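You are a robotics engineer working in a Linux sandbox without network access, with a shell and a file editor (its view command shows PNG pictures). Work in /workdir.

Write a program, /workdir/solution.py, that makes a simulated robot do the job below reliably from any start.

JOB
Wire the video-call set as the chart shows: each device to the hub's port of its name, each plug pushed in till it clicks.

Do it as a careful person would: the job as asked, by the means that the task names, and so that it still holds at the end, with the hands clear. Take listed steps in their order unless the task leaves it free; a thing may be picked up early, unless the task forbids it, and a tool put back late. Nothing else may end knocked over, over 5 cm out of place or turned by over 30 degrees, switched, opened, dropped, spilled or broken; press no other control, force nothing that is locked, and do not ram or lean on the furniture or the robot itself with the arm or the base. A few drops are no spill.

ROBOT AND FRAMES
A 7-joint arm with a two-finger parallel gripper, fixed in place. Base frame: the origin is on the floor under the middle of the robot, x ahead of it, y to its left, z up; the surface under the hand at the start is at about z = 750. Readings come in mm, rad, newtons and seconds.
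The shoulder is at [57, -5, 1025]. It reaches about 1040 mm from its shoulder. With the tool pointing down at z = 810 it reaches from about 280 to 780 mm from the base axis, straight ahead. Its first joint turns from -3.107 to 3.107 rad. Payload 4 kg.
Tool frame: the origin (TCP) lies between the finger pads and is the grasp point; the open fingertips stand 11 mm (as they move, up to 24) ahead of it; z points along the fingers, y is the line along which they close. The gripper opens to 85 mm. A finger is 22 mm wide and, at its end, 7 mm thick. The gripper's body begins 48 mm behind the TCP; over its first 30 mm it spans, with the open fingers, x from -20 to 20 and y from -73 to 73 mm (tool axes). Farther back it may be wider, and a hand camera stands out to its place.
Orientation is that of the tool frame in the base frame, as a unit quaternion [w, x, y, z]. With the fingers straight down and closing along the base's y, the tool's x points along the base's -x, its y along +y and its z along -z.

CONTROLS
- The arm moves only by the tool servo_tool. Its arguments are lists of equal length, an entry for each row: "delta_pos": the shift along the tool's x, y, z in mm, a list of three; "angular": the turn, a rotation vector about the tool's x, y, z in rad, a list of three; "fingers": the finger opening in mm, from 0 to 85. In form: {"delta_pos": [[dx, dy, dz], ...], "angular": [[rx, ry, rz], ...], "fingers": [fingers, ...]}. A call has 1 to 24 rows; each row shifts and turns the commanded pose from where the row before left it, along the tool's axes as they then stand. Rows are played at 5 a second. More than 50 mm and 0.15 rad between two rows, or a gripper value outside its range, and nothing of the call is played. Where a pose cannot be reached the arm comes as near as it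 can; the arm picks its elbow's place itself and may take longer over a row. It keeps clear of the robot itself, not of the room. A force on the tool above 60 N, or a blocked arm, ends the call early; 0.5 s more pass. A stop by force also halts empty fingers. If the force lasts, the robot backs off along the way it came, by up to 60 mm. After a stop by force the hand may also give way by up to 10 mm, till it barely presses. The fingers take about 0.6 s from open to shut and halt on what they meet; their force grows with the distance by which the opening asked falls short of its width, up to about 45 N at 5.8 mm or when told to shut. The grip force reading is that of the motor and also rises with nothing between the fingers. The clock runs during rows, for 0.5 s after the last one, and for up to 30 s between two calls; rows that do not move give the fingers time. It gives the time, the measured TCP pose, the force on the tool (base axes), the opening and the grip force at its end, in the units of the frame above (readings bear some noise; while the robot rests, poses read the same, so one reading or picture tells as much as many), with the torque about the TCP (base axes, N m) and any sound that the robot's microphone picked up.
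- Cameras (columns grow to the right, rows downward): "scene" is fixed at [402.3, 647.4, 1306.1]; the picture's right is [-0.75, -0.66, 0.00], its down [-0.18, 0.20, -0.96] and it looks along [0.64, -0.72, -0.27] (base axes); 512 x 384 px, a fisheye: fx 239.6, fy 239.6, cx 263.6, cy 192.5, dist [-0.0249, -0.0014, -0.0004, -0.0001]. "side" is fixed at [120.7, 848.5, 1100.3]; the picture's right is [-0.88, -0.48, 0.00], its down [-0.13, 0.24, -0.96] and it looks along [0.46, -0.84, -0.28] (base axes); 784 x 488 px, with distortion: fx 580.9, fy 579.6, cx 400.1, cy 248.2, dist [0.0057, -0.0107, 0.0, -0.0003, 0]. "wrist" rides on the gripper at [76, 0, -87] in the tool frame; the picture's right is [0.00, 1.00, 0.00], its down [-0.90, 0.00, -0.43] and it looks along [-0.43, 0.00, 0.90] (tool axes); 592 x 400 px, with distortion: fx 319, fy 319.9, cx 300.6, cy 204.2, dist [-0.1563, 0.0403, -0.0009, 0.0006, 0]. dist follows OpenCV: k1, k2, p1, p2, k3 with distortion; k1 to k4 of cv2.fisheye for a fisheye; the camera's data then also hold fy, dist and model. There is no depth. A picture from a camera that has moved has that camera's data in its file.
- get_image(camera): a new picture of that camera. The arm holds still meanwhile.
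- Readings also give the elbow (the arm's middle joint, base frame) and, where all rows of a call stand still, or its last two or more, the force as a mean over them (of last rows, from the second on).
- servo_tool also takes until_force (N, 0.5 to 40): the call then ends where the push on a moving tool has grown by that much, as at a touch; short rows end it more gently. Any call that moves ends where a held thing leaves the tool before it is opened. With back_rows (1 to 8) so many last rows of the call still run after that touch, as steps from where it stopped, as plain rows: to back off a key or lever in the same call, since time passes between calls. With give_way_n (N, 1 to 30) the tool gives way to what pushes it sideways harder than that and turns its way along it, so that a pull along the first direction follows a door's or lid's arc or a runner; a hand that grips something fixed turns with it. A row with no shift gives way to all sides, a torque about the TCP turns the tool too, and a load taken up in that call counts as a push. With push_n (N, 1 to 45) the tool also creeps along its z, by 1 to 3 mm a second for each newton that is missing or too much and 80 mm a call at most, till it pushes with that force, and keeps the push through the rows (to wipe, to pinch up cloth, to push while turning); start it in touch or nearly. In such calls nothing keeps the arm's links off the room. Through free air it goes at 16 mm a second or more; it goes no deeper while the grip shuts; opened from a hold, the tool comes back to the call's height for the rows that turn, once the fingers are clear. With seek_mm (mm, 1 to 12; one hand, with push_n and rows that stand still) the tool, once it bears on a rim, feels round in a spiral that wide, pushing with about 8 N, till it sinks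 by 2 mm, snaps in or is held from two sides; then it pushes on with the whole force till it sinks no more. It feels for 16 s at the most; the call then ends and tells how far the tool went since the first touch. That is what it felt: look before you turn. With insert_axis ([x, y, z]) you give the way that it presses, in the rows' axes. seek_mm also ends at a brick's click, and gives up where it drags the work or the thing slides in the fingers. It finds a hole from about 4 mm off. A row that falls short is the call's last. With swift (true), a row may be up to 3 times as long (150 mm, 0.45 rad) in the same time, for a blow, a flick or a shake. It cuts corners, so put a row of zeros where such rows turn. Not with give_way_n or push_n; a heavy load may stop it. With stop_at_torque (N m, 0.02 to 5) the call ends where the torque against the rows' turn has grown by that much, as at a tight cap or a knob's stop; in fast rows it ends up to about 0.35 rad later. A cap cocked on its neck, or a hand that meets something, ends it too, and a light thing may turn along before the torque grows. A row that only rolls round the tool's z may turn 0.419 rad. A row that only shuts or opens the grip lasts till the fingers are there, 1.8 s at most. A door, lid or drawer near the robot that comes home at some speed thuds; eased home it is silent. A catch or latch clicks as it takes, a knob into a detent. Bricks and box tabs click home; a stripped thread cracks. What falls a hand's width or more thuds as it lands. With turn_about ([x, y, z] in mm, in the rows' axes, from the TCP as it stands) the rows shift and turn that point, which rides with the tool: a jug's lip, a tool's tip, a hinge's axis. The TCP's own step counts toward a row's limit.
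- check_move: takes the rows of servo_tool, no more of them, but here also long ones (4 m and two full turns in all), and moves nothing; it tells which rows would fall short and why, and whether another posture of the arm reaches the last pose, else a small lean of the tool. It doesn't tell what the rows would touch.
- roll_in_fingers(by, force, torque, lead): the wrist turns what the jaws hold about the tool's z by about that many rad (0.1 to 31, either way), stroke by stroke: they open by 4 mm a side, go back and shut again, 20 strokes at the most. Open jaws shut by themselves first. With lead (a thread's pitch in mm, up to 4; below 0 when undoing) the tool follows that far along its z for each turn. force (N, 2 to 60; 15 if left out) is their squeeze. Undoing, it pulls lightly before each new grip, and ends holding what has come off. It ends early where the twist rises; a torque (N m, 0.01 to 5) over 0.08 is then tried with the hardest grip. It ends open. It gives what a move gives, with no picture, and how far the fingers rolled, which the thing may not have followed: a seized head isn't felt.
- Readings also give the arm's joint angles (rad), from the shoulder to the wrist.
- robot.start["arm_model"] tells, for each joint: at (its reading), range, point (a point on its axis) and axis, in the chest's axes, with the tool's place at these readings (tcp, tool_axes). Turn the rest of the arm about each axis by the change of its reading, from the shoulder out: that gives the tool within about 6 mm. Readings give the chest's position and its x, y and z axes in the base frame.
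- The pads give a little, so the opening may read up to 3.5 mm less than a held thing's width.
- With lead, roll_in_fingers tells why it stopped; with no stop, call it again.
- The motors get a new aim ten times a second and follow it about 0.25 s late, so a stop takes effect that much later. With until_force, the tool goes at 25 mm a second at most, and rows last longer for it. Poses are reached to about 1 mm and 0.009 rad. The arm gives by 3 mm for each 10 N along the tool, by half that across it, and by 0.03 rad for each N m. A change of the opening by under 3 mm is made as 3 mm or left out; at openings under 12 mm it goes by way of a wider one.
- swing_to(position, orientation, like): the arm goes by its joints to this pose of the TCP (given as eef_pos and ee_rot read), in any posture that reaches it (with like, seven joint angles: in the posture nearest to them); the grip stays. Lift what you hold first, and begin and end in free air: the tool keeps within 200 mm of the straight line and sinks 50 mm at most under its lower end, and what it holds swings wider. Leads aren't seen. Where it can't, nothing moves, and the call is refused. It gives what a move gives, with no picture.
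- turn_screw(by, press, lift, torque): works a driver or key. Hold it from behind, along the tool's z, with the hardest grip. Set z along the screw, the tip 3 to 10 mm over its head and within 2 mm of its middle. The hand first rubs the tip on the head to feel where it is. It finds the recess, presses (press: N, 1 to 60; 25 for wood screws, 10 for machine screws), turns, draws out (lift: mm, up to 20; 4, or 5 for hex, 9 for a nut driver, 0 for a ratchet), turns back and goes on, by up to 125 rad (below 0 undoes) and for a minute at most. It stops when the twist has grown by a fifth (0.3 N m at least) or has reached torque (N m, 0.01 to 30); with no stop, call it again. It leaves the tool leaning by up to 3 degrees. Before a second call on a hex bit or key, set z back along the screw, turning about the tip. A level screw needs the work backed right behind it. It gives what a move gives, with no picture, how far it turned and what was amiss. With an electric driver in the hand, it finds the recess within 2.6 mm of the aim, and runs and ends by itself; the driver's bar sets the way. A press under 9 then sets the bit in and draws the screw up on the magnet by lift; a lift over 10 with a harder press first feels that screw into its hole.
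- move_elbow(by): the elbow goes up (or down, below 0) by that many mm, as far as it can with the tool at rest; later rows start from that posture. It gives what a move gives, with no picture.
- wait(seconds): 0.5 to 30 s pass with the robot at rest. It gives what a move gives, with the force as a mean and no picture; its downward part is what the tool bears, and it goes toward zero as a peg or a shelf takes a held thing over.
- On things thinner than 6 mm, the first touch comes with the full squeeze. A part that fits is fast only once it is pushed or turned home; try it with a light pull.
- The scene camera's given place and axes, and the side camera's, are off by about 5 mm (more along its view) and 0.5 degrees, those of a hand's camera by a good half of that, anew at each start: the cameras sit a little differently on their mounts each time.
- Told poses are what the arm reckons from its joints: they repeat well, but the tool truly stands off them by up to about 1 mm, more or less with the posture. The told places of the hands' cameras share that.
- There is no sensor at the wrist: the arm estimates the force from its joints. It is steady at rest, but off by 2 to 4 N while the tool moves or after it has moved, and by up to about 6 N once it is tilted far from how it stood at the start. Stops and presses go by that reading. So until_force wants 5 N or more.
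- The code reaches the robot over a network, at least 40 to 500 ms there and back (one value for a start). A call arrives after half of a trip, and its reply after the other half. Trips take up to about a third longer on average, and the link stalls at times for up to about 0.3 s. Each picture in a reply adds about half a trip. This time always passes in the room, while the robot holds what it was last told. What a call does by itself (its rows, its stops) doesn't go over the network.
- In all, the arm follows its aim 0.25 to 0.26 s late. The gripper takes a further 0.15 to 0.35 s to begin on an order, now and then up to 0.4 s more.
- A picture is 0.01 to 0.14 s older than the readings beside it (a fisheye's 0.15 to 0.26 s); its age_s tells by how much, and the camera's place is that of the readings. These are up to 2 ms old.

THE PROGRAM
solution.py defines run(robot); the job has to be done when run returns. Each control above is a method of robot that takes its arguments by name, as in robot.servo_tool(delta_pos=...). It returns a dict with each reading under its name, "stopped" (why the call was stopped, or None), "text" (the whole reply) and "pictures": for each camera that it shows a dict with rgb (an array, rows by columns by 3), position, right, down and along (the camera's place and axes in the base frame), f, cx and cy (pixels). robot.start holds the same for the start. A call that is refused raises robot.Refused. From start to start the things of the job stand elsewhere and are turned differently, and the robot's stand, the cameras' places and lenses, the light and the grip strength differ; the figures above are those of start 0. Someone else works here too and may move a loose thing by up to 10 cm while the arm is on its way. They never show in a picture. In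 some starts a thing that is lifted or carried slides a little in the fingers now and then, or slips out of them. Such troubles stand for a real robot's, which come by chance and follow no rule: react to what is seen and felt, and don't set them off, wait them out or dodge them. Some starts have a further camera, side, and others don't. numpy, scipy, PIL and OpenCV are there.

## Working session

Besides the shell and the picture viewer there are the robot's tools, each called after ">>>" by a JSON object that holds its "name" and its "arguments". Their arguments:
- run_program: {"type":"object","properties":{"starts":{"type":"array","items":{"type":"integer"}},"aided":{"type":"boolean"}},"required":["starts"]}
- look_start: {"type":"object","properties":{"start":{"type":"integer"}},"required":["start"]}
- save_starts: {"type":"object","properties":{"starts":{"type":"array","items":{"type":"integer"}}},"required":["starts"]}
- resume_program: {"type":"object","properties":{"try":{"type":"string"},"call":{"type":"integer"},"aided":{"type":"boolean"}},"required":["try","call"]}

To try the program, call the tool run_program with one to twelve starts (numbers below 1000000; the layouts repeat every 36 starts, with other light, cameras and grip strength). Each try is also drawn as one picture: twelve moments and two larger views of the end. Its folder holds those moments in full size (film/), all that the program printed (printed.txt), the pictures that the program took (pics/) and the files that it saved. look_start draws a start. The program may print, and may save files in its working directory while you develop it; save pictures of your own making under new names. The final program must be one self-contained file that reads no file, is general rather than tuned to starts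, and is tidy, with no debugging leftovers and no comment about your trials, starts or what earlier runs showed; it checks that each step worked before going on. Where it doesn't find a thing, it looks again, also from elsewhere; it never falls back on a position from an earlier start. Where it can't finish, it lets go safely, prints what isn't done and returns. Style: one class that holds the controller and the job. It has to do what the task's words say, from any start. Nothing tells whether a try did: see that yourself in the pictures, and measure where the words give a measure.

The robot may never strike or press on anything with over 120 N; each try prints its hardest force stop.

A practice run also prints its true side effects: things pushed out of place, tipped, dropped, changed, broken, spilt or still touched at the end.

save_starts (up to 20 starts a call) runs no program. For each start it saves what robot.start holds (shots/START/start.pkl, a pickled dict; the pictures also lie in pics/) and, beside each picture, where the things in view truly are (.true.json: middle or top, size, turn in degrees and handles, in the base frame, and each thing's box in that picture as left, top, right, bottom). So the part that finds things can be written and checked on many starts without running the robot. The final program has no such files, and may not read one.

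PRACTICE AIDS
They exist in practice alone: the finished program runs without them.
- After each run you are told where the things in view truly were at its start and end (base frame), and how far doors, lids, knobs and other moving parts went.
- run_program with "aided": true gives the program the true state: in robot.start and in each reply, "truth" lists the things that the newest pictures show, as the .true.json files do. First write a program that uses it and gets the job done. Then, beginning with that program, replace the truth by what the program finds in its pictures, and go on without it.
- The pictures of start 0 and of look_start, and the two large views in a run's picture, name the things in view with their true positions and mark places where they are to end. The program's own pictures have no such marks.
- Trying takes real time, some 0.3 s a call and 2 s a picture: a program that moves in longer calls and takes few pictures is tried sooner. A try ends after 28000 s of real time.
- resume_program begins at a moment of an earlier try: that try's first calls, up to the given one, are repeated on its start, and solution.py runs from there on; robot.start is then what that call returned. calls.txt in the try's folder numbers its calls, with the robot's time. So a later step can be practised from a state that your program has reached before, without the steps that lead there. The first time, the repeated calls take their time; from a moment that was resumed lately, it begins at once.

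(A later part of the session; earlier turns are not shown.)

```bash
cd /workdir && sed -n 1,420p solution.py
```

```text
"""Wires the video-call set: six leads, each from a device to the hub's port of the same name.

Lengths are in mm, angles in rad, forces in N. Poses are 4 x 4 matrices in the robot's base frame.
The rail's frame lies in the middle of the hub's face, at the height of the ports, with x into the
ports and y to the left. A plug's frame lies in the middle of its body, with x towards its tip.
"""
from collections import Counter, namedtuple
from contextlib import suppress
from functools import partial
from types import SimpleNamespace as Record

import cv2
import numpy as np
from scipy import ndimage
from scipy.spatial.transform import Rotation

# The wiring chart: name, colour of the lead, and the y of the device's and the hub's port.
CHART = (
    ("SPEAKER", "red", 345.0, 110.0),
    ("MIC 1", "blue", 265.0, 66.0),
    ("CAMERA", "yellow", 185.0, 22.0),
    ("PANEL", "green", -185.0, -22.0),
    ("MIC 2", "blue", -265.0, -66.0),
    ("POWER", "white", -345.0, -110.0),
)
PORTS = np.array(sorted(y for row in CHART for y in row[2:]))
PLATE = (15.1, 10.1)  # half width and half height of the light plate round a port
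PORT_HEIGHT = 35.5  # above the table
TABLE = 750.0
EDGE, END, ROUNDING = -253.0, -470.0, 110.0  # the table's front x, right y and corner radius

# The plugs: the body's length, width, height and corner radius, the tip's length, and how strongly
# the colour stands out from the table's.
KINDS = {
    "red": Record(length=30.0, width=12.0, height=12.0, corner=4.0, tip=14.0, vivid=1.1),
    "blue": Record(length=30.0, width=15.0, height=13.0, corner=2.2, tip=13.0, vivid=1.1),
    "yellow": Record(length=30.0, width=20.0, height=11.0, corner=2.2, tip=9.0, vivid=1.3),
    "green": Record(length=30.0, width=16.0, height=10.0, corner=2.2, tip=9.0, vivid=0.57),
    "white": Record(length=30.0, width=13.0, height=13.0, corner=4.0, tip=9.0, vivid=1.55),
}
RELIEF = 10.0  # length of the sleeve between a plug's body and its cable
CABLE = 335.0
HANG = 192.0  # from the middle of a hanging lead down to its tips

# The top view of the table (rail frame), at a millimetre a cell.
PLAN_X, PLAN_Y = np.arange(-420.0, 0.0), np.arange(-560.0, 640.0)
PLAN = np.stack(np.meshgrid(PLAN_X, PLAN_Y, indexing="ij"), -1)

# The looks at the table, in turn as long as they show no way on: how far aside, and how tilted.
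VIEWPOINTS = ((0, 0.25), (55, 0.1), (-55, 0.3), (25, 0.3), (-25, 0.0))
ROUNDS = 80  # of looking and acting, at the most

OPEN = 85.0
PULL = 14.0  # the most that a lead is pulled with
TWIST = 1.3  # the most that a lying cable is turned by; more would wind it round the fingers
FINGERTIP = 24.0  # ahead of the TCP, with the fingers nearly shut

# How far a fit may shift and turn a pose from where it is expected.
LOOSE_RAIL = np.array([5, 5, 3, 0.005, 0.005, 0.02])
NEAR_RAIL = np.array([1.0, 1.5, 0.6, 0.002, 0.001, 0.003])
LYING = np.array([4, 4, 0.01, 1e-3, 1e-3, 0.15])
PROPPED = np.array([4, 4, 4, 0.1, 0.2, 0.15])
IN_HAND = np.array([4, 0.7, 0.01, 1e-3, 1e-3, 0.015])
SEATED = np.array([4, 0.5, 0.01, 1e-3, 1e-3, 0.02])

# Where the tip feels for a port, to the side of and above its place as seen.
PROBES = ((0, 1.1), (-0.4, 2.8), (-0.4, -0.8), (1.3, 1.1), (-1.4, 1.1), (0, 5), (0, -3))


def finger_blocks(gap):
    """The corners of blocks (tool frame) that enclose the fingers at this opening."""
    tip = FINGERTIP - 13 * (gap / OPEN) ** 2.5
    inner, blocks = gap / 2, []
    for side in (-1, 1):
        for depth, ys, zs in ((11, (inner, inner + 8), (tip - 38, tip)),
                              (14, (inner + 2, inner + 18), (tip - 60, tip - 26)),
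                              (20, (inner + 6, max(inner + 32, 62)), (-75, tip - 42))):
            blocks.append(np.array([(x, side * y, z) for x in (-depth, depth) for y in ys for z in zs]))
    return blocks


def hand_points(gap):
    """Points (tool frame) all over the fingers, the gripper's body and the camera."""
    bounds = [(block.min(0), block.max(0)) for block in finger_blocks(gap)]
    bounds += [((-45, -45, -200), (45, 45, -80)), ((50, -25, -120), (100, 25, -80))]
    return np.concatenate([np.stack(np.meshgrid(*np.linspace(low, high, 4).T), -1).reshape(-1, 3)
                           for low, high in bounds])


def plug_grasp(kind, tilt):
    """The tool's pose in a lying plug's frame: the fingers' lowest corner is just off the table."""
    tool = hand((0, 0, 0), tilt=tilt)
    corner = (5 - kind.length / 2, 0, 1.2 - kind.height / 2)
    return shifted(tool, corner - carry(tool, (-11, 0, FINGERTIP)))


def sleeve_grasp(kind, tilt):
    """The tool's pose in a plug's frame with the fingertips on its sleeve, against its body's rear."""
    tool = hand((0, 0, 0), tilt=tilt)
    return shifted(tool, (-kind.length / 2, 0, 1.0) - carry(tool, (11, 0, FINGERTIP)))


def cable_grasp(yaw, tilt):
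    """The tool's pose that pinches a cable which runs through the origin, on the table."""
    tool = hand((0, 0, 0), yaw, tilt)
    x, y, _ = carry(tool, (-8 * np.sign(tilt), 0, FINGERTIP))
    return shifted(tool, (-x, -y, FINGERTIP * np.cos(tilt) + 11 * abs(np.sin(tilt))))


# ------------------------------------------------------------------------------------------------- geometry
def frame(at=(0, 0, 0), yaw=0.0, pitch=0.0, roll=0.0):
    """A pose from its place and angles; a positive pitch lowers its x axis."""
    pose = np.eye(4)
    pose[:3, :3] = Rotation.from_euler("ZYX", [yaw, pitch, roll]).as_matrix()
    pose[:3, 3] = at
    return pose


def nudge(step):
    """A pose from a shift and a rotation vector."""
    pose = np.eye(4)
    pose[:3, :3] = Rotation.from_rotvec(step[3:6]).as_matrix()
    pose[:3, 3] = step[:3]
    return pose


def between(start, end):
    """The shift and rotation vector that lead from one pose to another, in the first one's axes."""
    step = np.linalg.inv(start) @ end
    return np.r_[step[:3, 3], Rotation.from_matrix(step[:3, :3]).as_rotvec()]


def shifted(pose, by):
    """The pose, shifted along the base's axes."""
    return frame(by) @ pose


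def carry(pose, points):
    """Points of the pose's frame in the frame that the pose is given in."""
    return np.asarray(points, float) @ pose[:3, :3].T + pose[:3, 3]


def route(start, poses, step):
    """Poses along straight lines through the given ones, at most a step apart."""
    path = []
    for pose in poses:
        move = between(start, pose)
        count = int(max(1, np.ceil(np.linalg.norm(move[:3]) / step),
                        np.ceil(np.linalg.norm(move[3:]) / min(0.14, step / 120))))
        path += [start @ nudge(move * (k + 1) / count) for k in range(count)]
        start = pose
    return path


def heading(pose):
    return np.arctan2(pose[1, 0], pose[0, 0])


def wrapped(angle):
    return (angle + np.pi) % (2 * np.pi) - np.pi


def hand(at, yaw=0.0, tilt=0.0, roll=0.0):
    """A tool pose with the camera ahead and the fingers tilted forward from straight down."""
    return frame(at, yaw, 0.0, roll) @ frame(pitch=-tilt, roll=np.pi)


def camera_pose(picture):
    pose = np.eye(4)
    axes = np.array([picture["right"], picture["down"], picture["along"]]).T
    pose[:3, :3] = Rotation.from_matrix(axes).as_matrix()
    pose[:3, 3] = picture["position"]
    return pose


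def project(view, points, pose=None):
    """Pixels of points in a view; what lies far outside the lens's field stays outside."""
    local = carry(np.linalg.inv(view.pose if pose is None else pose), points)
    flat = local[..., :2] / np.maximum(local[..., 2:], 1.0)
    x, y = np.moveaxis(np.clip(flat, -2.0, 2.0), -1, 0)
    k1, k2, p1, p2, k3 = view.dist
    r2 = x * x + y * y
    gain = 1 + r2 * (k1 + r2 * (k2 + r2 * k3))
    bent = np.stack([x * gain + 2 * p1 * x * y + p2 * (r2 + 2 * x * x),
                     y * gain + p1 * (r2 + 2 * y * y) + 2 * p2 * x * y], -1)
    return bent * view.focal + view.centre


def sample(image, pixels, outside=np.nan):
    """A one-channel image's values at the pixels."""
    return ndimage.map_coordinates(image, [pixels[..., 1], pixels[..., 0]], order=1, cval=outside)


def find_edges(image, pixels, outward, reach):
    """Where the image falls off most steeply along each outward direction, and by how much."""
    steps = np.arange(-reach - 1.0, reach + 1.01, 0.25)
    profile = sample(image, pixels[:, None] + outward[:, None] * steps[:, None])
    slope = -ndimage.gaussian_filter1d(profile, 2.0, axis=1, order=1, mode="nearest") * 4
    slope = np.nan_to_num(slope, nan=-1.0)
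    best = 4 + np.argmax((slope * (1 - 0.3 * (steps / reach) ** 2))[:, 4:-4], axis=1)
    rows = np.arange(len(pixels))
    before, peak, after = (slope[rows, best + k] for k in (-2, 0, 2))
    bend = before - 2 * peak + after
    fine = np.clip(0.5 * (before - after) / np.minimum(bend, -1e-9), -1, 1)
    good = (bend < 0) & (np.minimum(before, after) > 0)
    return steps[best] + 0.5 * fine, np.where(good, peak, 0.0)


def solve(misfit, start, spread, scale):
    """Robust least squares, with a prior of the given spread round zero."""
    guess = np.array(start, float)
    for _ in range(3):
        error = misfit(guess)
        slopes = np.stack([(misfit(guess + 1e-3 * step) - error) / 1e-3
                           for step in np.diag(spread)], 1)
        weight = 1 / (1 + (error / scale) ** 2) / scale ** 2
        normal = slopes.T @ (weight[:, None] * slopes) + np.eye(len(guess))
        guess -= spread * np.linalg.solve(normal, slopes.T @ (weight * error) + guess / spread)
    return guess


# ------------------------------------------------------------------------------------------ seeing the rail
def spot_rail(view):
    """The rail's rough pose, from the row of light plates, and how clearly they stand out."""
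    xs, ys = np.arange(450.0, 860.0, 1.5), np.arange(-650.0, 850.0, 2.0)
    grid = np.stack(np.meshgrid(xs, ys, [TABLE + PORT_HEIGHT], indexing="ij"), -1)[:, :, 0]
    light = np.log(view.grey + 8)

    def at(y, z):
        return sample(light, project(view, grid + [0, y, z]))

    plate = np.min([at(y, z) for y in (-11, 11) for z in (-5, 0, 5)], 0)
    around = np.max([at(-21, 0), at(21, 0), at(-9, -16), at(9, -16)], 0)
    likeness = np.clip(np.nan_to_num(plate - around), 0, 0.5)
    best = (0.0, None)
    for yaw in np.radians(np.arange(-12, 12.1, 0.5)):
        score = sum(np.roll(likeness, (round(y * np.sin(yaw) / 1.5), round(-y * np.cos(yaw) / 2)),
                            (0, 1)) for y in PORTS)
        i, j = np.unravel_index(np.argmax(score), score.shape)
        if score[i, j] > best[0]:
            best = (score[i, j], frame(grid[i, j], yaw))
    return best[1], best[0]


def plate_edges(view, rail, reach):
    """Points on the plates' rims (rail frame), their outward directions and the pixels found."""
    w, h = PLATE
    rim = [((0, s * w, z), (0, s, 0)) for s in (-1, 1) for z in np.linspace(-h + 3, h - 3, 6)]
    rim += [((0, y, s * h), (0, 0, s)) for s in (-1, 1) for y in np.linspace(-w + 3, w - 3, 8)]
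    points = np.array([np.add(point, (0, y, 0)) for y in PORTS for point, _ in rim])
    out = np.array([way for _ in PORTS for _, way in rim], float)
    pixels = project(view, carry(rail, points))
    along = project(view, carry(rail, points + np.cross(out, (1, 0, 0)))) - pixels
    normal = along[:, ::-1] * [1, -1] / (np.linalg.norm(along, axis=1, keepdims=True) + 1e-9)
    growth = np.sum((project(view, carry(rail, points + out)) - pixels) * normal, 1)
    normal *= np.sign(growth)[:, None]
    offset, slope = find_edges(view.grey, pixels, normal, reach)
    level = np.nan_to_num(sample(view.grey, pixels), nan=1e6)
    keep = (slope > 0.08 * level) & (np.abs(growth) > 0.35) & (sample(view.free, pixels, 0) > 0.99)
    return Record(points=points[keep], normal=normal[keep],
                  pixels=(pixels + normal * offset[:, None])[keep])


def plate_misfit(view, edges, rail, pose=None):
    off = project(view, carry(rail, edges.points), pose) - edges.pixels
    return np.sum(off * edges.normal, 1) + view.bloom


def fit_rail(view, rail, spread, reaches=(4, 2.5, 1.5), pivot=np.eye(4)):
    """The rail's pose as one view shows it, and the number of rim points that agree."""
    def moved(step):
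        return rail @ pivot @ nudge(step) @ np.linalg.inv(pivot)

    step = np.zeros(6)
    for reach in reaches:
        edges = plate_edges(view, moved(step), reach)
        step = solve(lambda s: plate_misfit(view, edges, moved(s)), step, spread, reach / 4)
    return moved(step), int(np.sum(np.abs(plate_misfit(view, edges, moved(step))) < 0.7))


# ----------------------------------------------------------------------------------------- seeing the leads
def hues(rgb):
    """How much of each lead's colour there is, with the table as grey 1 and a plug near 1."""
    r, g, b = np.moveaxis(rgb, -1, 0)
    raw = dict(red=r - np.maximum(g, b), green=g - np.maximum(r, b), blue=b - np.maximum(r, g),
               yellow=np.minimum(r, g) - b, white=rgb.min(-1))
    return {colour: raw[colour] / kind.vivid for colour, kind in KINDS.items()}


def table_colour(view, rail):
    grid = np.stack(np.meshgrid(np.arange(-240.0, -15, 5), np.arange(-400.0, 400, 5), [-PORT_HEIGHT]), -1)
    pixels = project(view, carry(rail, grid.reshape(-1, 3)))
    pixels = pixels[sample(view.free, pixels, 0) > 0.99].astype(int)
    shown = view.rgb[pixels[:, 1], pixels[:, 0]] if len(pixels) > 50 else view.rgb.reshape(-1, 3)
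    return np.median(shown, 0) + 1


def overhang(points):
    """How far places of the top view lie beyond the table's edge."""
    beyond = np.array([EDGE, END]) + ROUNDING - points
    return np.linalg.norm(np.maximum(beyond, 0), axis=-1) - ROUNDING


def sag(points):
    """How far a cable hangs below the table's top at these places."""
    return 0.003 * np.clip(overhang(points), 0, 120) ** 2


def top_view(views, rail, masked=True):
    """Maps of each colour on the table, every place taken from the view that sees it best."""
    grid = carry(rail, np.dstack([PLAN, 4 - PORT_HEIGHT - sag(PLAN)]))
    maps = {colour: np.zeros(grid.shape[:2], np.float32) for colour in KINDS}
    nearest = np.full(grid.shape[:2], np.inf)
    for view in views:
        pixels = project(view, grid).astype(np.float32)
        rgb = cv2.remap(view.rgb, pixels, None, cv2.INTER_LINEAR, borderMode=cv2.BORDER_REPLICATE)
        seen = cv2.remap(np.maximum(view.free, not masked), pixels, None, cv2.INTER_NEAREST) > 0
        far = np.where(seen, np.abs(grid[..., 1] - view.pose[1, 3]), np.inf)
        level = table_colour(view, rail)
        found, ground = hues(rgb / level), hues(cv2.medianBlur(rgb.astype(np.uint8), 51) / level)
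        for colour in KINDS:
            rise = np.clip(found[colour] - np.maximum(ground[colour], 0), 0, 1)
            maps[colour] = np.where(far < nearest, rise, maps[colour]).astype(np.float32)
        nearest = np.minimum(nearest, far)
    return maps, np.isfinite(nearest)


def read(image, points, outside=0.0):
    """A top view's values at points of the rail's frame."""
    places = np.moveaxis(np.asarray(points)[..., :2] - [PLAN_X[0], PLAN_Y[0]], -1, 0)
    values = ndimage.map_coordinates(image, places.reshape(2, -1), order=1, cval=outside)
    return values.reshape(places.shape[1:])


def unit(angle):
    return np.stack([np.cos(angle), np.sin(angle)], -1)


def patch(xs, ys):
    return np.stack(np.meshgrid(xs, ys), -1).reshape(-1, 2)


def placed(points, at, yaw):
    """Points of a flat frame at each of the places and yaws."""
    yaw = np.asarray(yaw)[..., None]
    return (np.asarray(at)[..., None, :] + points[:, :1] * unit(yaw)
            + points[:, 1:] * unit(yaw + np.pi / 2))


def match_plug(image, kind, at):
    """The place and yaw near a point where a plug fits best, flat or on its edge, and how well."""
    matches = [match_outline(image, kind.length / 2, kind.width / 2, at)]
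    if kind.width > kind.height + 4:
        at, yaw, score = match_outline(image, kind.length / 2, kind.height / 2, at)
        matches.append((at, yaw, 0.75 * score))
    return max(matches, key=lambda match: match[2])


def match_outline(image, x, y, at):
    """The best match near a point for a body of this half length and half width, with a cable."""
    parts = ((1.0, patch(np.linspace(2 - x, x - 2, 7), [1.5 - y, 0, y - 1.5])),
             (-0.5, patch(np.linspace(2 - x, x - 2, 5), [-y - 3, y + 3])),
             (-0.2, patch([x + 2.5, -x - 3.5], [-y, y])),
             (0.4, patch(-x - np.array([4.0, 9, 14, 19]), [0])),
             (-0.2, patch(x + np.array([3.0, 13, 17]), [0])))
    points = np.concatenate([part for _, part in parts])
    weights = np.concatenate([np.full(len(part), share / len(part)) for share, part in parts])
    best = np.r_[at, 0.0]
    for shifts, turns in ((np.arange(-8, 9, 2), np.arange(36) * np.pi / 18),
                          (np.arange(-2, 2.1, 0.5), np.linspace(-0.15, 0.15, 11))):
        guesses = best + np.stack(np.meshgrid(shifts, shifts, turns), -1).reshape(-1, 3)
        scores = read(image, placed(points, guesses[:, :2], guesses[:, 2])) @ weights
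        best = guesses[np.argmax(scores)]
    fill = read(image, placed(parts[0][1], best[:2], best[2])).mean()
    return best[:2], float(wrapped(best[2])), float(min(scores.max(), 1.3 * fill))


def find_plugs(maps):
    """All plugs that lie in the top view."""
    plugs = []
    for colour, kind in KINDS.items():
        thick = cv2.GaussianBlur(cv2.erode(maps[colour], np.ones((5, 5))), (0, 0), 2.5)
        peaks = (thick > 0.35) & (thick == cv2.dilate(thick, np.ones((13, 13))))
        seeds = sorted(np.argwhere(peaks), key=lambda cell: -thick[tuple(cell)])[:14]
        found = [match_plug(maps[colour], kind, cell + [PLAN_X[0], PLAN_Y[0]]) for cell in seeds]
        for at, yaw, score in sorted(found, key=lambda match: -match[2]):
            taken = [point for plug in plugs for point in
                     (plug.at, plug.at + unit(plug.yaw) * (20 if colour != plug.colour else 8),
                      plug.at - 8 * unit(plug.yaw))]
            if score > 0.6 and all(np.linalg.norm(at - point) > 11 for point in taken):
                plugs.append(Record(colour=colour, kind=kind, at=at, yaw=yaw, score=score))
    return plugs


def rear(plug):
    return plug.at - unit(plug.yaw) * (plug.kind.length / 2 + RELIEF)


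def trace(maps, plug, goals, step=5.0):
    """Follows a plug's cable. Gives its course and which of the goal points it ends at, if any."""
    own = cv2.GaussianBlur(maps[plug.colour], (0, 0), 1.0)
    cover = np.max([maps[colour] for colour in KINDS if colour != plug.colour], 0)
    gains = np.maximum(np.minimum(own, 0.3) + 0.5 * own, 0.4 * np.minimum(cover, 0.5)) - 0.25
    turns = np.linspace(-0.48, 0.48, 17)
    paths, yaw, bend, score = rear(plug)[None, None], np.array([plug.yaw + np.pi]), np.zeros(1), np.zeros(1)
    best, ended = (-np.inf, paths[0]), (0.0, None, None)
    for count in range(1, int((CABLE + 50) / step)):
        parent, turn = np.repeat(np.arange(len(yaw)), len(turns)), np.tile(turns, len(yaw))
        yaw = yaw[parent] + turn
        at = paths[parent, -1] + step * unit(yaw)
        score = score[parent] + read(gains, at, -0.25) - 2 * turn ** 2 - 2 * (turn - bend[parent]) ** 2
        order = np.argsort(-score)
        keys = np.round(at[order] / 2) @ [1, 1e3] + 1e6 * np.round(yaw[order] / 0.2)
        keep = order[np.sort(np.unique(keys, return_index=True)[1])[:600]]
        near = np.abs(at[keep, None] - at[keep]).max(-1) < 9
        keep = keep[np.tril(near).sum(1) <= 50][:150]
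        paths = np.concatenate([paths[parent[keep]], at[keep, None]], 1)
        yaw, bend, score = yaw[keep], turn[keep], score[keep]
        if score[0] > best[0]:
            best = (score[0], paths[0])
```

```bash
cd /workdir && sed -n 420,860p solution.py
```

```text
            best = (score[0], paths[0])
        for index, goal in enumerate(goals if count * step > CABLE - 60 else ()):
            off = np.linalg.norm(paths[:, -1] - goal, axis=1)
            rating = np.where(off < 6, score / count - 0.01 * off, 0)
            if rating.max() > max(ended[0], 0.08):
                ended = (rating.max(), paths[np.argmax(rating)], index)
    return ended[1:] if ended[2] is not None else (best[1], None)


def lies_over(maps, upper, lower):
    """Above zero where the first lead lies on the second, below zero where it lies under it."""
    def dense(path):
        return ndimage.zoom(path, (5, 1), order=1)

    def shown(lead, path, near):
        values = read(maps[lead.colour], path)
        return np.mean(np.minimum(values[near] / np.median(values), 1))

    a, b = dense(upper.course), dense(lower.course)
    apart = np.linalg.norm(a[:, None] - b, axis=2)
    if apart.min() > 2:
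        return 0.0
    return shown(upper, a, apart.min(1) <= 2) - shown(lower, b, apart.min(0) <= 2)


def outline_course(plugs, cable):
    """A lead's course from tip to tip."""
    ends = [plug.at + np.arange(plug.kind.length / 2 + plug.kind.tip, -22, -5)[:, None] * unit(plug.yaw)
            for plug in plugs]
    return np.concatenate([ends[0], cable] + [end[::-1] for end in ends[1:]])


def cells(points):
    return np.round(np.asarray(points) - [PLAN_X[0], PLAN_Y[0]])[..., ::-1].astype(np.int32)


def strangers(scene, colour):
    """Where the top view shows something other than a lead of that colour."""
    return np.max([scene.fixed] + [scene.maps[other] for other in KINDS if other != colour], 0)


def room_round(scene, lead):
    """How far each place of the table is from all but this lead."""
    own = np.zeros(scene.fixed.shape, np.uint8)
    cv2.polylines(own, [cells(lead.course)], False, 1, 9)
    for plug in lead.plugs:
        span = plug.at + np.outer([-12, 12 + plug.kind.tip], unit(plug.yaw))
        cv2.polylines(own, [cells(span)], False, 1, int(plug.kind.width + 8))
    taken = np.max([scene.fixed] + [image * (1 - own * (colour in (lead.colour, "white")))
                                    for colour, image in scene.maps.items()], 0) > 0.3
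    taken[overhang(PLAN) > -4] = False
    return cv2.distanceTransform(np.uint8(~taken & scene.seen), cv2.DIST_L2, 5)


def cells_over(image, plug, xs, ys):
    """How many cells of a patch of the plug's frame the image fills."""
    return int((read(image, placed(patch(xs, ys), plug.at, plug.yaw)) > 0.4).sum())


def lies_free(scene, plug):
    """Tells whether nothing lies over a plug's body or where the fingers would close on it."""
    half, side = plug.kind.length / 2, plug.kind.width / 2
    others = strangers(scene, plug.colour)
    anything = np.maximum(others, scene.maps[plug.colour])
    bodies = cv2.morphologyEx(anything, cv2.MORPH_OPEN, np.ones((7, 7)))
    hits = cells_over(others, plug, np.arange(-half - 5, half - 3), np.arange(-side - 3, side + 4))
    for way in (-1, 1):
        hits += cells_over(anything, plug, np.arange(-half - 3, 4), way * np.arange(side + 4, side + 13))
        hits += cells_over(bodies, plug, np.arange(-half - 8, 9), way * np.arange(side + 6, side + 18))
    return plug.score > 0 and hits < 8


def tip_is_free(scene, plug):
    """Tells whether a plug can be lifted straight up without raising another lead."""
    half, side = plug.kind.length / 2, plug.kind.width / 2
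    others = np.max([scene.fixed] + [image for colour, image in scene.maps.items()
                                     if colour not in (plug.colour, "white")], 0)
    front = np.arange(half - 3, half + plug.kind.tip + 3)
    return (cells_over(others, plug, front, np.arange(-side - 3, side + 4))
            + cells_over(scene.maps["white"], plug, front, [-side - 4, -side - 3, side + 3, side + 4])) < 4


def cable_frame(cable, index):
    """The place and the direction of a cable at one of its points."""
    dx, dy = cable[min(index + 2, len(cable) - 1)] - cable[max(index - 2, 0)]
    return cable[index], np.arctan2(dy, dx)


def can_pinch(scene, lead, index):
    """Tells whether the cable lies at this point, with nothing else where the fingers would close."""
    at, along = cable_frame(lead.cable, index)
    if overhang(at) > 100 or (lead.anchor is not None and len(lead.cable) - index < 20):
        return False
    across = np.arange(-15.0, 16)
    own = read(scene.maps[lead.colour], placed(patch(np.arange(-10.0, 11), across), at, along))
    own = own.reshape(len(across), -1)
    zone = patch(np.arange(-11.0, 12), across[8:-8]) if scene.lenient else patch(np.arange(-13.0, 14), across)
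    others = read(strangers(scene, lead.colour), placed(zone, at, along))
    hits = (others > 0.4).sum() + (own[np.abs(across) > 6] > 0.4).sum()
    return hits < 6 and own[np.abs(across) < 3].max(0).mean() > 0.25


def make_lead(plugs, cable, rows, anchor=None):
    """A lead: its loose plugs, its cable, the chart's rows that it can serve, and its port, if any."""
    return Record(colour=plugs[0].colour, plugs=plugs, cable=cable, rows=rows, anchor=anchor,
                  course=outline_course(plugs, cable))


def joined(first, second):
    """A whole cable from the courses of its two ends. What isn't seen between them keeps its length."""
    half = int(CABLE / 10)
    first, second = first[:half], second[:half][::-1]
    unseen = np.linspace(first[-1], second[0], 2 * half + 2 - len(first) - len(second))[1:-1]
    return np.concatenate([first, unseen, second])


def count_loose(leads):
    return sum(lead.anchor is None for lead in leads)


def follow(maps, colour, at, yaw):
    """The course of a cable from one of its points on."""
    kind = KINDS[colour]
    start = at - unit(yaw) * (kind.length / 2 + RELIEF)
    return trace(maps, Record(colour=colour, kind=kind, at=start, yaw=yaw + np.pi), [])[0]


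def end_plug(colour, path):
    """The plug that has to lie where a cable's course begins, though its outline doesn't show."""
    at, along = cable_frame(path, 3)
    return Record(colour=colour, kind=KINDS[colour], at=at, yaw=float(wrapped(along + np.pi)), score=0.0)


def hidden_plug(maps, colour, socket):
    """The plug and the cable of a lead that is followed from its port, or None."""
    path = follow(maps, colour, socket, np.pi)[::-1]
    return (end_plug(colour, path), path[8:]) if len(path) >= 30 else None


def hidden_lead(maps, colour, known):
    """The plugs and the cable of a lead of which only the cable shows, apart from known courses."""
    rest = maps[colour] * (overhang(PLAN) < -6)
    for course in known:
        cv2.polylines(rest, [cells(course)], False, 0.0, 25)
    rest = cv2.GaussianBlur(rest, (0, 0), 1.5)
    at = PLAN[np.unravel_index(np.argmax(cv2.blur(rest, (25, 25)) * np.minimum(rest, 0.3)), rest.shape)]
    yaws = np.arange(0, np.pi, 0.1)
    yaw = yaws[np.argmax(read(rest, placed(patch(np.arange(-12.0, 13), [0]), at, yaws)).sum(1))]
    path = np.concatenate([follow(maps, colour, at, yaw)[:0:-1], follow(maps, colour, at, yaw + np.pi)])
    if not 45 < len(path) < 95 or np.mean(read(rest, path) > 0.15) < 0.6:
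        return None
    return [end_plug(colour, path), end_plug(colour, path[::-1])], path[8:-8]


def dangles(lead):
    """Tells whether a lead's first plug seems to hang over the table's edge."""
    return lead.plugs[0].score == 0 and overhang(lead.plugs[0].at) > -25


def trails_off(lead):
    """Tells whether a loose lead runs over the table's edge and doesn't come back."""
    return lead.anchor is None and len(lead.plugs) == 1 and overhang(lead.cable[-1]) > -8


def right_first(lead):
    """A lead's plugs, first the one that is on the right when its cable lies in a plain bow."""
    x, y = (lead.course - lead.course.mean(0)).T
    area = (x @ np.roll(y, -1) - y @ np.roll(x, -1)) / 2
    if abs(area) < 2000:
        return sorted(lead.plugs, key=lambda plug: plug.at[1])
    return lead.plugs if area < 0 else lead.plugs[::-1]


def touches(one, other):
    return np.linalg.norm(one.course[:, None] - other.course, axis=2).min() < 4


def lies_badly(lead, leads):
    """Tells whether a lead would be hard to get at once another is wired over it."""
    return (any(touches(lead, other) for other in leads if other is not lead)
            or any(abs(plug.yaw) > 1.3 for plug in lead.plugs) or lead.cable[len(lead.cable) // 2, 0] > -150)


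def crowding(room, kind, spots, yaw):
    """A cost for laying a plug at each of the spots, by how near other things are."""
    free = read(room, placed(patch([-20.0, -8, 4, 16, 26], [0]), spots, yaw)).min(-1)
    off_limits = (spots[:, 0] > -60) | (overhang(spots) > -45)
    return (np.clip(kind.width / 2 + 26 - free, 0, 24) / 10) ** 2 + 9 * off_limits


def first_plug_strain(other, port, other_port):
    """A cost for plugging one end in while the other lies there: it shouldn't be dragged or crossed."""
    side = (other[..., 1] - port) * np.sign(other_port - port)
    apart = np.hypot(side, other[..., 0] + 60)
    return np.maximum(apart - 170, 0) / 40 + np.maximum(55 - side, 0) / 12 + np.abs(side - 90) / 400


def carry_stations(at, facing, plugs, covered, spot, yaw, longer, nearest=-185):
    """Places, yaws and heights for the pinched middle of a lead, and how many lead up to its pause.

    The lead is stood up over its plugs, or drawn out the way it lies where a wired one covers it,
    carried with the plugs hanging, and laid down backwards so that they point ahead. If one end
    is longer than half the lead, its extra length is laid first."""
    hang = HANG + longer
    x, y = (at[0], at[1] if abs(facing) > 0.9 else plugs[1]) if covered else plugs
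    top = np.array([np.clip(x, nearest, -115), y])
    stations = [(at, facing, 0.0)]
    stations += [(top + (at - top) * np.cos(turn), facing, (hang - 25) * np.sin(turn))
                 for turn in (0.15, 0.5, 0.85, 1.2, np.pi / 2)]
    end = spot + (18 + longer) * unit(yaw)
    stations += [(top, facing, hang + 40), ((min(end[0], -140), end[1]), yaw, hang + 40),
                 (end, yaw, hang + 30)]
    pause = len(stations)
    stations += [(end, yaw, hang - 27)]
    stations += [(end - (2 * longer + (155 - longer) * np.cos(turn)) * unit(yaw), yaw,
                  10 + (HANG - longer - 37) * np.sin(turn)) for turn in (np.pi / 2, 1.3, 1.0, 0.7, 0.4, 0.0)]
    return stations, pause


# ----------------------------------------------------------------------------------- seeing a plug close by
def plug_corners(kind):
    """The corners of a plug's body, which has rounded long edges and tapers at its rear."""
    quarter = np.radians([0, 30, 60, 90])
    ring = np.concatenate([(np.array([kind.width, kind.height]) / 2 - kind.corner
                            + kind.corner * unit(quarter)) * signs
                           for signs in ((1, 1), (1, -1), (-1, 1), (-1, -1))])
    half = kind.length / 2
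    return np.concatenate([np.c_[np.full(len(ring), x), ring * scale] for x, scale in
                           ((half, 0.94), (half - 0.7, 1.0), (3 - half, 1.0), (-half, 0.8))])


def plug_edges(view, image, kind, pose, reach):
    """Points on a plug's outline (its frame), their outward directions and the pixels found."""
    corners = plug_corners(kind)
    pixels = project(view, carry(pose, corners))
    hull = cv2.convexHull(pixels.astype(np.float32), returnPoints=False)[:, 0]
    points, normals = [], []
    for a, b in zip(hull, np.roll(hull, -1)):
        side = pixels[b] - pixels[a]
        count = int(np.linalg.norm(side) / 2.5)
        normal = side[::-1] * [1, -1] / (np.linalg.norm(side) + 1e-9)
        normal *= np.sign(normal @ (pixels[a] - pixels.mean(0)))
        points += [corners[a] + (corners[b] - corners[a]) * (k + 0.5) / count for k in range(count)]
        normals += [normal] * count
    points, normals = np.reshape(points, (-1, 3)), np.reshape(normals, (-1, 2))
    pixels = project(view, carry(pose, points))
    offset, slope = find_edges(image, pixels, normals, reach)
    pixels = pixels + normals * offset[:, None]
    inside, outside = (sample(image, pixels + way * normals, 0.0) for way in (-3.0, 3.0))
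    keep = (slope > 0.025) & (inside > 0.2) & (outside < 0.65 * inside)
    return Record(points=points[keep], normal=normals[keep], pixels=pixels[keep], of=len(points))


def fit_plug(views, colour, pose, spread, reaches=(9, 5, 3, 2)):
    """A plug's pose as the views show it, and the share of its outline that agrees in each."""
    images = [view.hues[colour] for view in views]

    def misfits(step):
        return [np.sum((project(view, carry(pose @ nudge(step), edges.points)) - edges.pixels)
                       * edges.normal, 1) for view, edges in zip(views, found)]

    step = np.zeros(6)
    for reach in reaches:
        found = [plug_edges(view, image, KINDS[colour], pose @ nudge(step), reach)
                 for view, image in zip(views, images)]
        step = solve(lambda s: np.concatenate(misfits(s)), step, np.asarray(spread), reach / 3)
    shares = [np.sum(np.abs(misfit) < 1.2) / max(edges.of, 1) for misfit, edges in zip(misfits(step), found)]
    return pose @ nudge(step), shares


def fit_raised_plug(views, colour, flat):
    """The pose of a plug that may be propped up or on its edge, and how well the views agree."""
    kind, fits = KINDS[colour], []
    towards = views[0].pose[:3, 3] - flat[:3, 3]
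    for roll in (0, np.pi / 2) if kind.width > kind.height + 4 else (0,):
        for up, dip in ((0, 0), (6, 0.3), (14, 0.4)):
            guess = shifted(flat, up * towards / towards[2]) @ frame(pitch=dip, roll=roll)
            pose, shares = fit_plug(views, colour, guess, PROPPED, (9, 6, 4, 3, 2))
            fits.append((pose, min(shares) - 0.05 * (up > 0 or roll > 0)))
    return max(fits, key=lambda fit: fit[1])


# -------------------------------------------------------------------------------------------------- the job
# A way to get on: its cost and name, the lead and the chart's row that it serves, and how to take it.
Step = namedtuple("Step", "cost name lead row take")


def dearer(steps, by):
    return (step._replace(cost=step.cost + by) for step in steps)


class Setback(Exception):
    """A step didn't work; the job looks again and goes on."""


class WiringJob:
    """The arm's controller and the job."""

    def __init__(self, robot):
        self.robot = robot
        self.reading = robot.start
        self.aim = self.tool()
        self.fingers = OPEN
        self.heard = []
        model = robot.start["arm_model"]
        chest = np.eye(4)
        chest[:3, :3] = np.array(robot.start["chest axes"]).T
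        chest[:3, 3] = robot.start["chest position"]
        joints = carry(chest, model["point"])
        self.shoulder = joints[1]
        self.upper_arm = np.linalg.norm(joints[3] - joints[1])
        self.forearm = np.linalg.norm(joints[5] - joints[3])
        self.hand_length = np.linalg.norm(carry(chest, model["tcp"]) - joints[5])
        self.camera = np.linalg.inv(self.aim) @ camera_pose(robot.start["pictures"]["wrist"])
        self.mount = np.eye(4)  # how the camera sits off its told place
        self.bloom = 0.0  # by how many pixels light things spread in its pictures
        self.rail = None
        self.calibrated = False
        self.fruitless = 0  # how many surveys there have been since the last plug went home
        self.blind = 0  # how many of them have shown no way on
        self.idle = np.zeros(3)  # the force reading with nothing touched
        self.home = set()  # the ports whose plugs have clicked
        self.checked = set()  # those of them that were still home at the end
        self.entangled = False  # whether a cable may still cling to the fingers
        self.way_back = []  # poses that lead to where what the hand holds can be put down
        self.tried = Counter()  # the kinds of step taken since the last plug went home
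        self.spent = []  # the places where the fingers took or laid something since then

    # ----------------------------------------------------------------------------------------------- motion
    def tool(self):
        w, x, y, z = self.reading["ee_rot"]
        pose = frame(self.reading["eef_pos"])
        pose[:3, :3] = Rotation.from_quat([x, y, z, w]).as_matrix()
        return pose

    def force(self):
        return np.array(self.reading.get("mean force", self.reading["contact_force"]), float)

    def command(self, control, **arguments):
        try:
            self.reading = getattr(self.robot, control)(**arguments)
        except self.robot.Refused as refusal:
            raise Setback(f"{control} was refused: {refusal}") from None
        if self.reading.get("heard"):
            self.heard.append(str(self.reading["heard"]))

    def wrist(self, pose):
        return carry(pose, (0, 0, -self.hand_length))

    def slack(self, pose):
        """How well the arm reaches a pose: above zero, it does."""
        to_wrist = self.wrist(pose) - self.shoulder
        span = np.linalg.norm(to_wrist)
        way = to_wrist / span
        up = np.array([0, 0, 1.0]) - way * way[2]
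        along = (span ** 2 + self.upper_arm ** 2 - self.forearm ** 2) / (2 * span)
        rise = np.sqrt(max(self.upper_arm ** 2 - along ** 2, 0.0))
        forearm = to_wrist - along * way - rise * up / np.linalg.norm(up)
        bend = np.arccos(np.clip(forearm @ pose[:3, 2] / np.linalg.norm(forearm), -1, 1))
        return min(span - 255, self.upper_arm + self.forearm - 12 - span, 200 * (1.95 - bend))

    def clear(self, pose, gap):
        """Tells whether the hand at this pose keeps off the rail and what stands on it."""
        if self.rail is None:
            return True
        x, y, z = carry(np.linalg.inv(self.rail) @ pose, hand_points(gap)).T
        hit = (((x > -10) & (z < -22)) | ((x > -3) & (z < 32)) | ((x > 70) & (z < 260))
               | ((x > 0) & (np.abs(y) > 140) & (z < 106)))
        for port in self.home:
            hit |= (x > -43) & (np.abs(y - port) < 11) & (np.abs(z) < 8)
        return not hit.any()

    def play(self, poses, step=45.0, rest=0, **options):
        """Plays rows from the aim through the poses. Tells whether all of them ran."""
        path = [self.aim] + route(self.aim, poses, step) + [poses[-1]] * rest
        rows = [between(a, b) for a, b in zip(path, path[1:])]
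        self.aim = poses[-1]
        for first in range(0, len(rows), 24):
            part = np.array(rows[first:first + 24])
            self.command("servo_tool", delta_pos=part[:, :3].tolist(), angular=part[:, 3:].tolist(),
                         fingers=[self.fingers] * len(part), **options)
            if self.reading["stopped"] or "out of reach" in self.reading["text"]:
                self.aim = self.tool()
                return False
        return True

    def trust_reading(self):
        """Draws the aim towards the measured pose, so that no error builds up between them."""
        error = between(self.aim, self.tool())
        near = np.linalg.norm(error[:3]) < 2 and np.linalg.norm(error[3:]) < 0.015
        self.aim = self.aim @ nudge(error * (0.5 if near else 1.0))

    def move(self, *poses, step=45.0, rest=0, within=3.0, **options):
        """Goes through the poses in free air and makes sure that the tool got there."""
        if min(map(self.slack, poses)) < -8:
            raise Setback("a pose is out of reach")
        for _ in range(3):
            self.trust_reading()
            ran = self.play(poses, step, rest, **options)
            error = between(poses[-1], self.tool())
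            if np.linalg.norm(error[:3]) < within and np.linalg.norm(error[3:]) < 0.03:
                return
            if "left the tool" in str(self.reading["stopped"]):
                raise Setback("what the hand held slipped out")
            if not ran or np.linalg.norm(self.force()) > 12:
                raise Setback("the arm was held up on its way")
            poses = poses[-1:]
        if np.linalg.norm(error[:3]) > 3:
            raise Setback("the arm doesn't reach its aim")

    def passable(self, pose):
        """The nearest pose that the arm reaches with the hand clear of the rail."""
        outward = np.r_[unit(np.arctan2(pose[1, 3], pose[0, 3])), 0]
        for size in range(0, 200, 4):
            for way in (-outward, outward, np.array([0, 0, 1.0])):
                other = shifted(pose, size * way)
                if self.slack(other) > 0 and self.clear(other, self.fingers):
                    return other
        raise Setback("there is no way for the arm")

    def travel(self, *poses, step=42.0, rest=1, **options):
        """Like move, but round what the arm doesn't reach and over the rail."""
        path = route(self.aim, poses, step)
        self.move(*map(self.passable, path[:-1]), path[-1], step=step + 6, rest=rest, **options)

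    def grip(self, opening):
        self.fingers = float(opening)
        self.play([self.aim], rest=2)

    def unwind(self):
        """Gives the arm a posture that leaves its joints room to turn. The hand has to be high up."""
        joints = np.array(self.reading["joint angles"])
        upright = min(joints[1], joints[5], self.aim[0, 0]) > 0
        if upright and np.all(np.abs(joints[::2]) < (1.7, 0.9, 1.5, 2.0)):
            return
        side = float(np.clip(self.aim[1, 3], -200, 300))
        for at in ((470, side, 1010), (450, 100, 1060), (400, -150, 1050), (350, 300, 1060)):
            turn = float(np.arctan2(at[1], at[0]))
            with suppress(Setback):
                self.command("swing_to", position=at, orientation=[0.0, 1.0, 0.0, 0.0],
                             like=[turn, 0.4, 0.0, 1.5, 0.0, 1.2, -turn])
```

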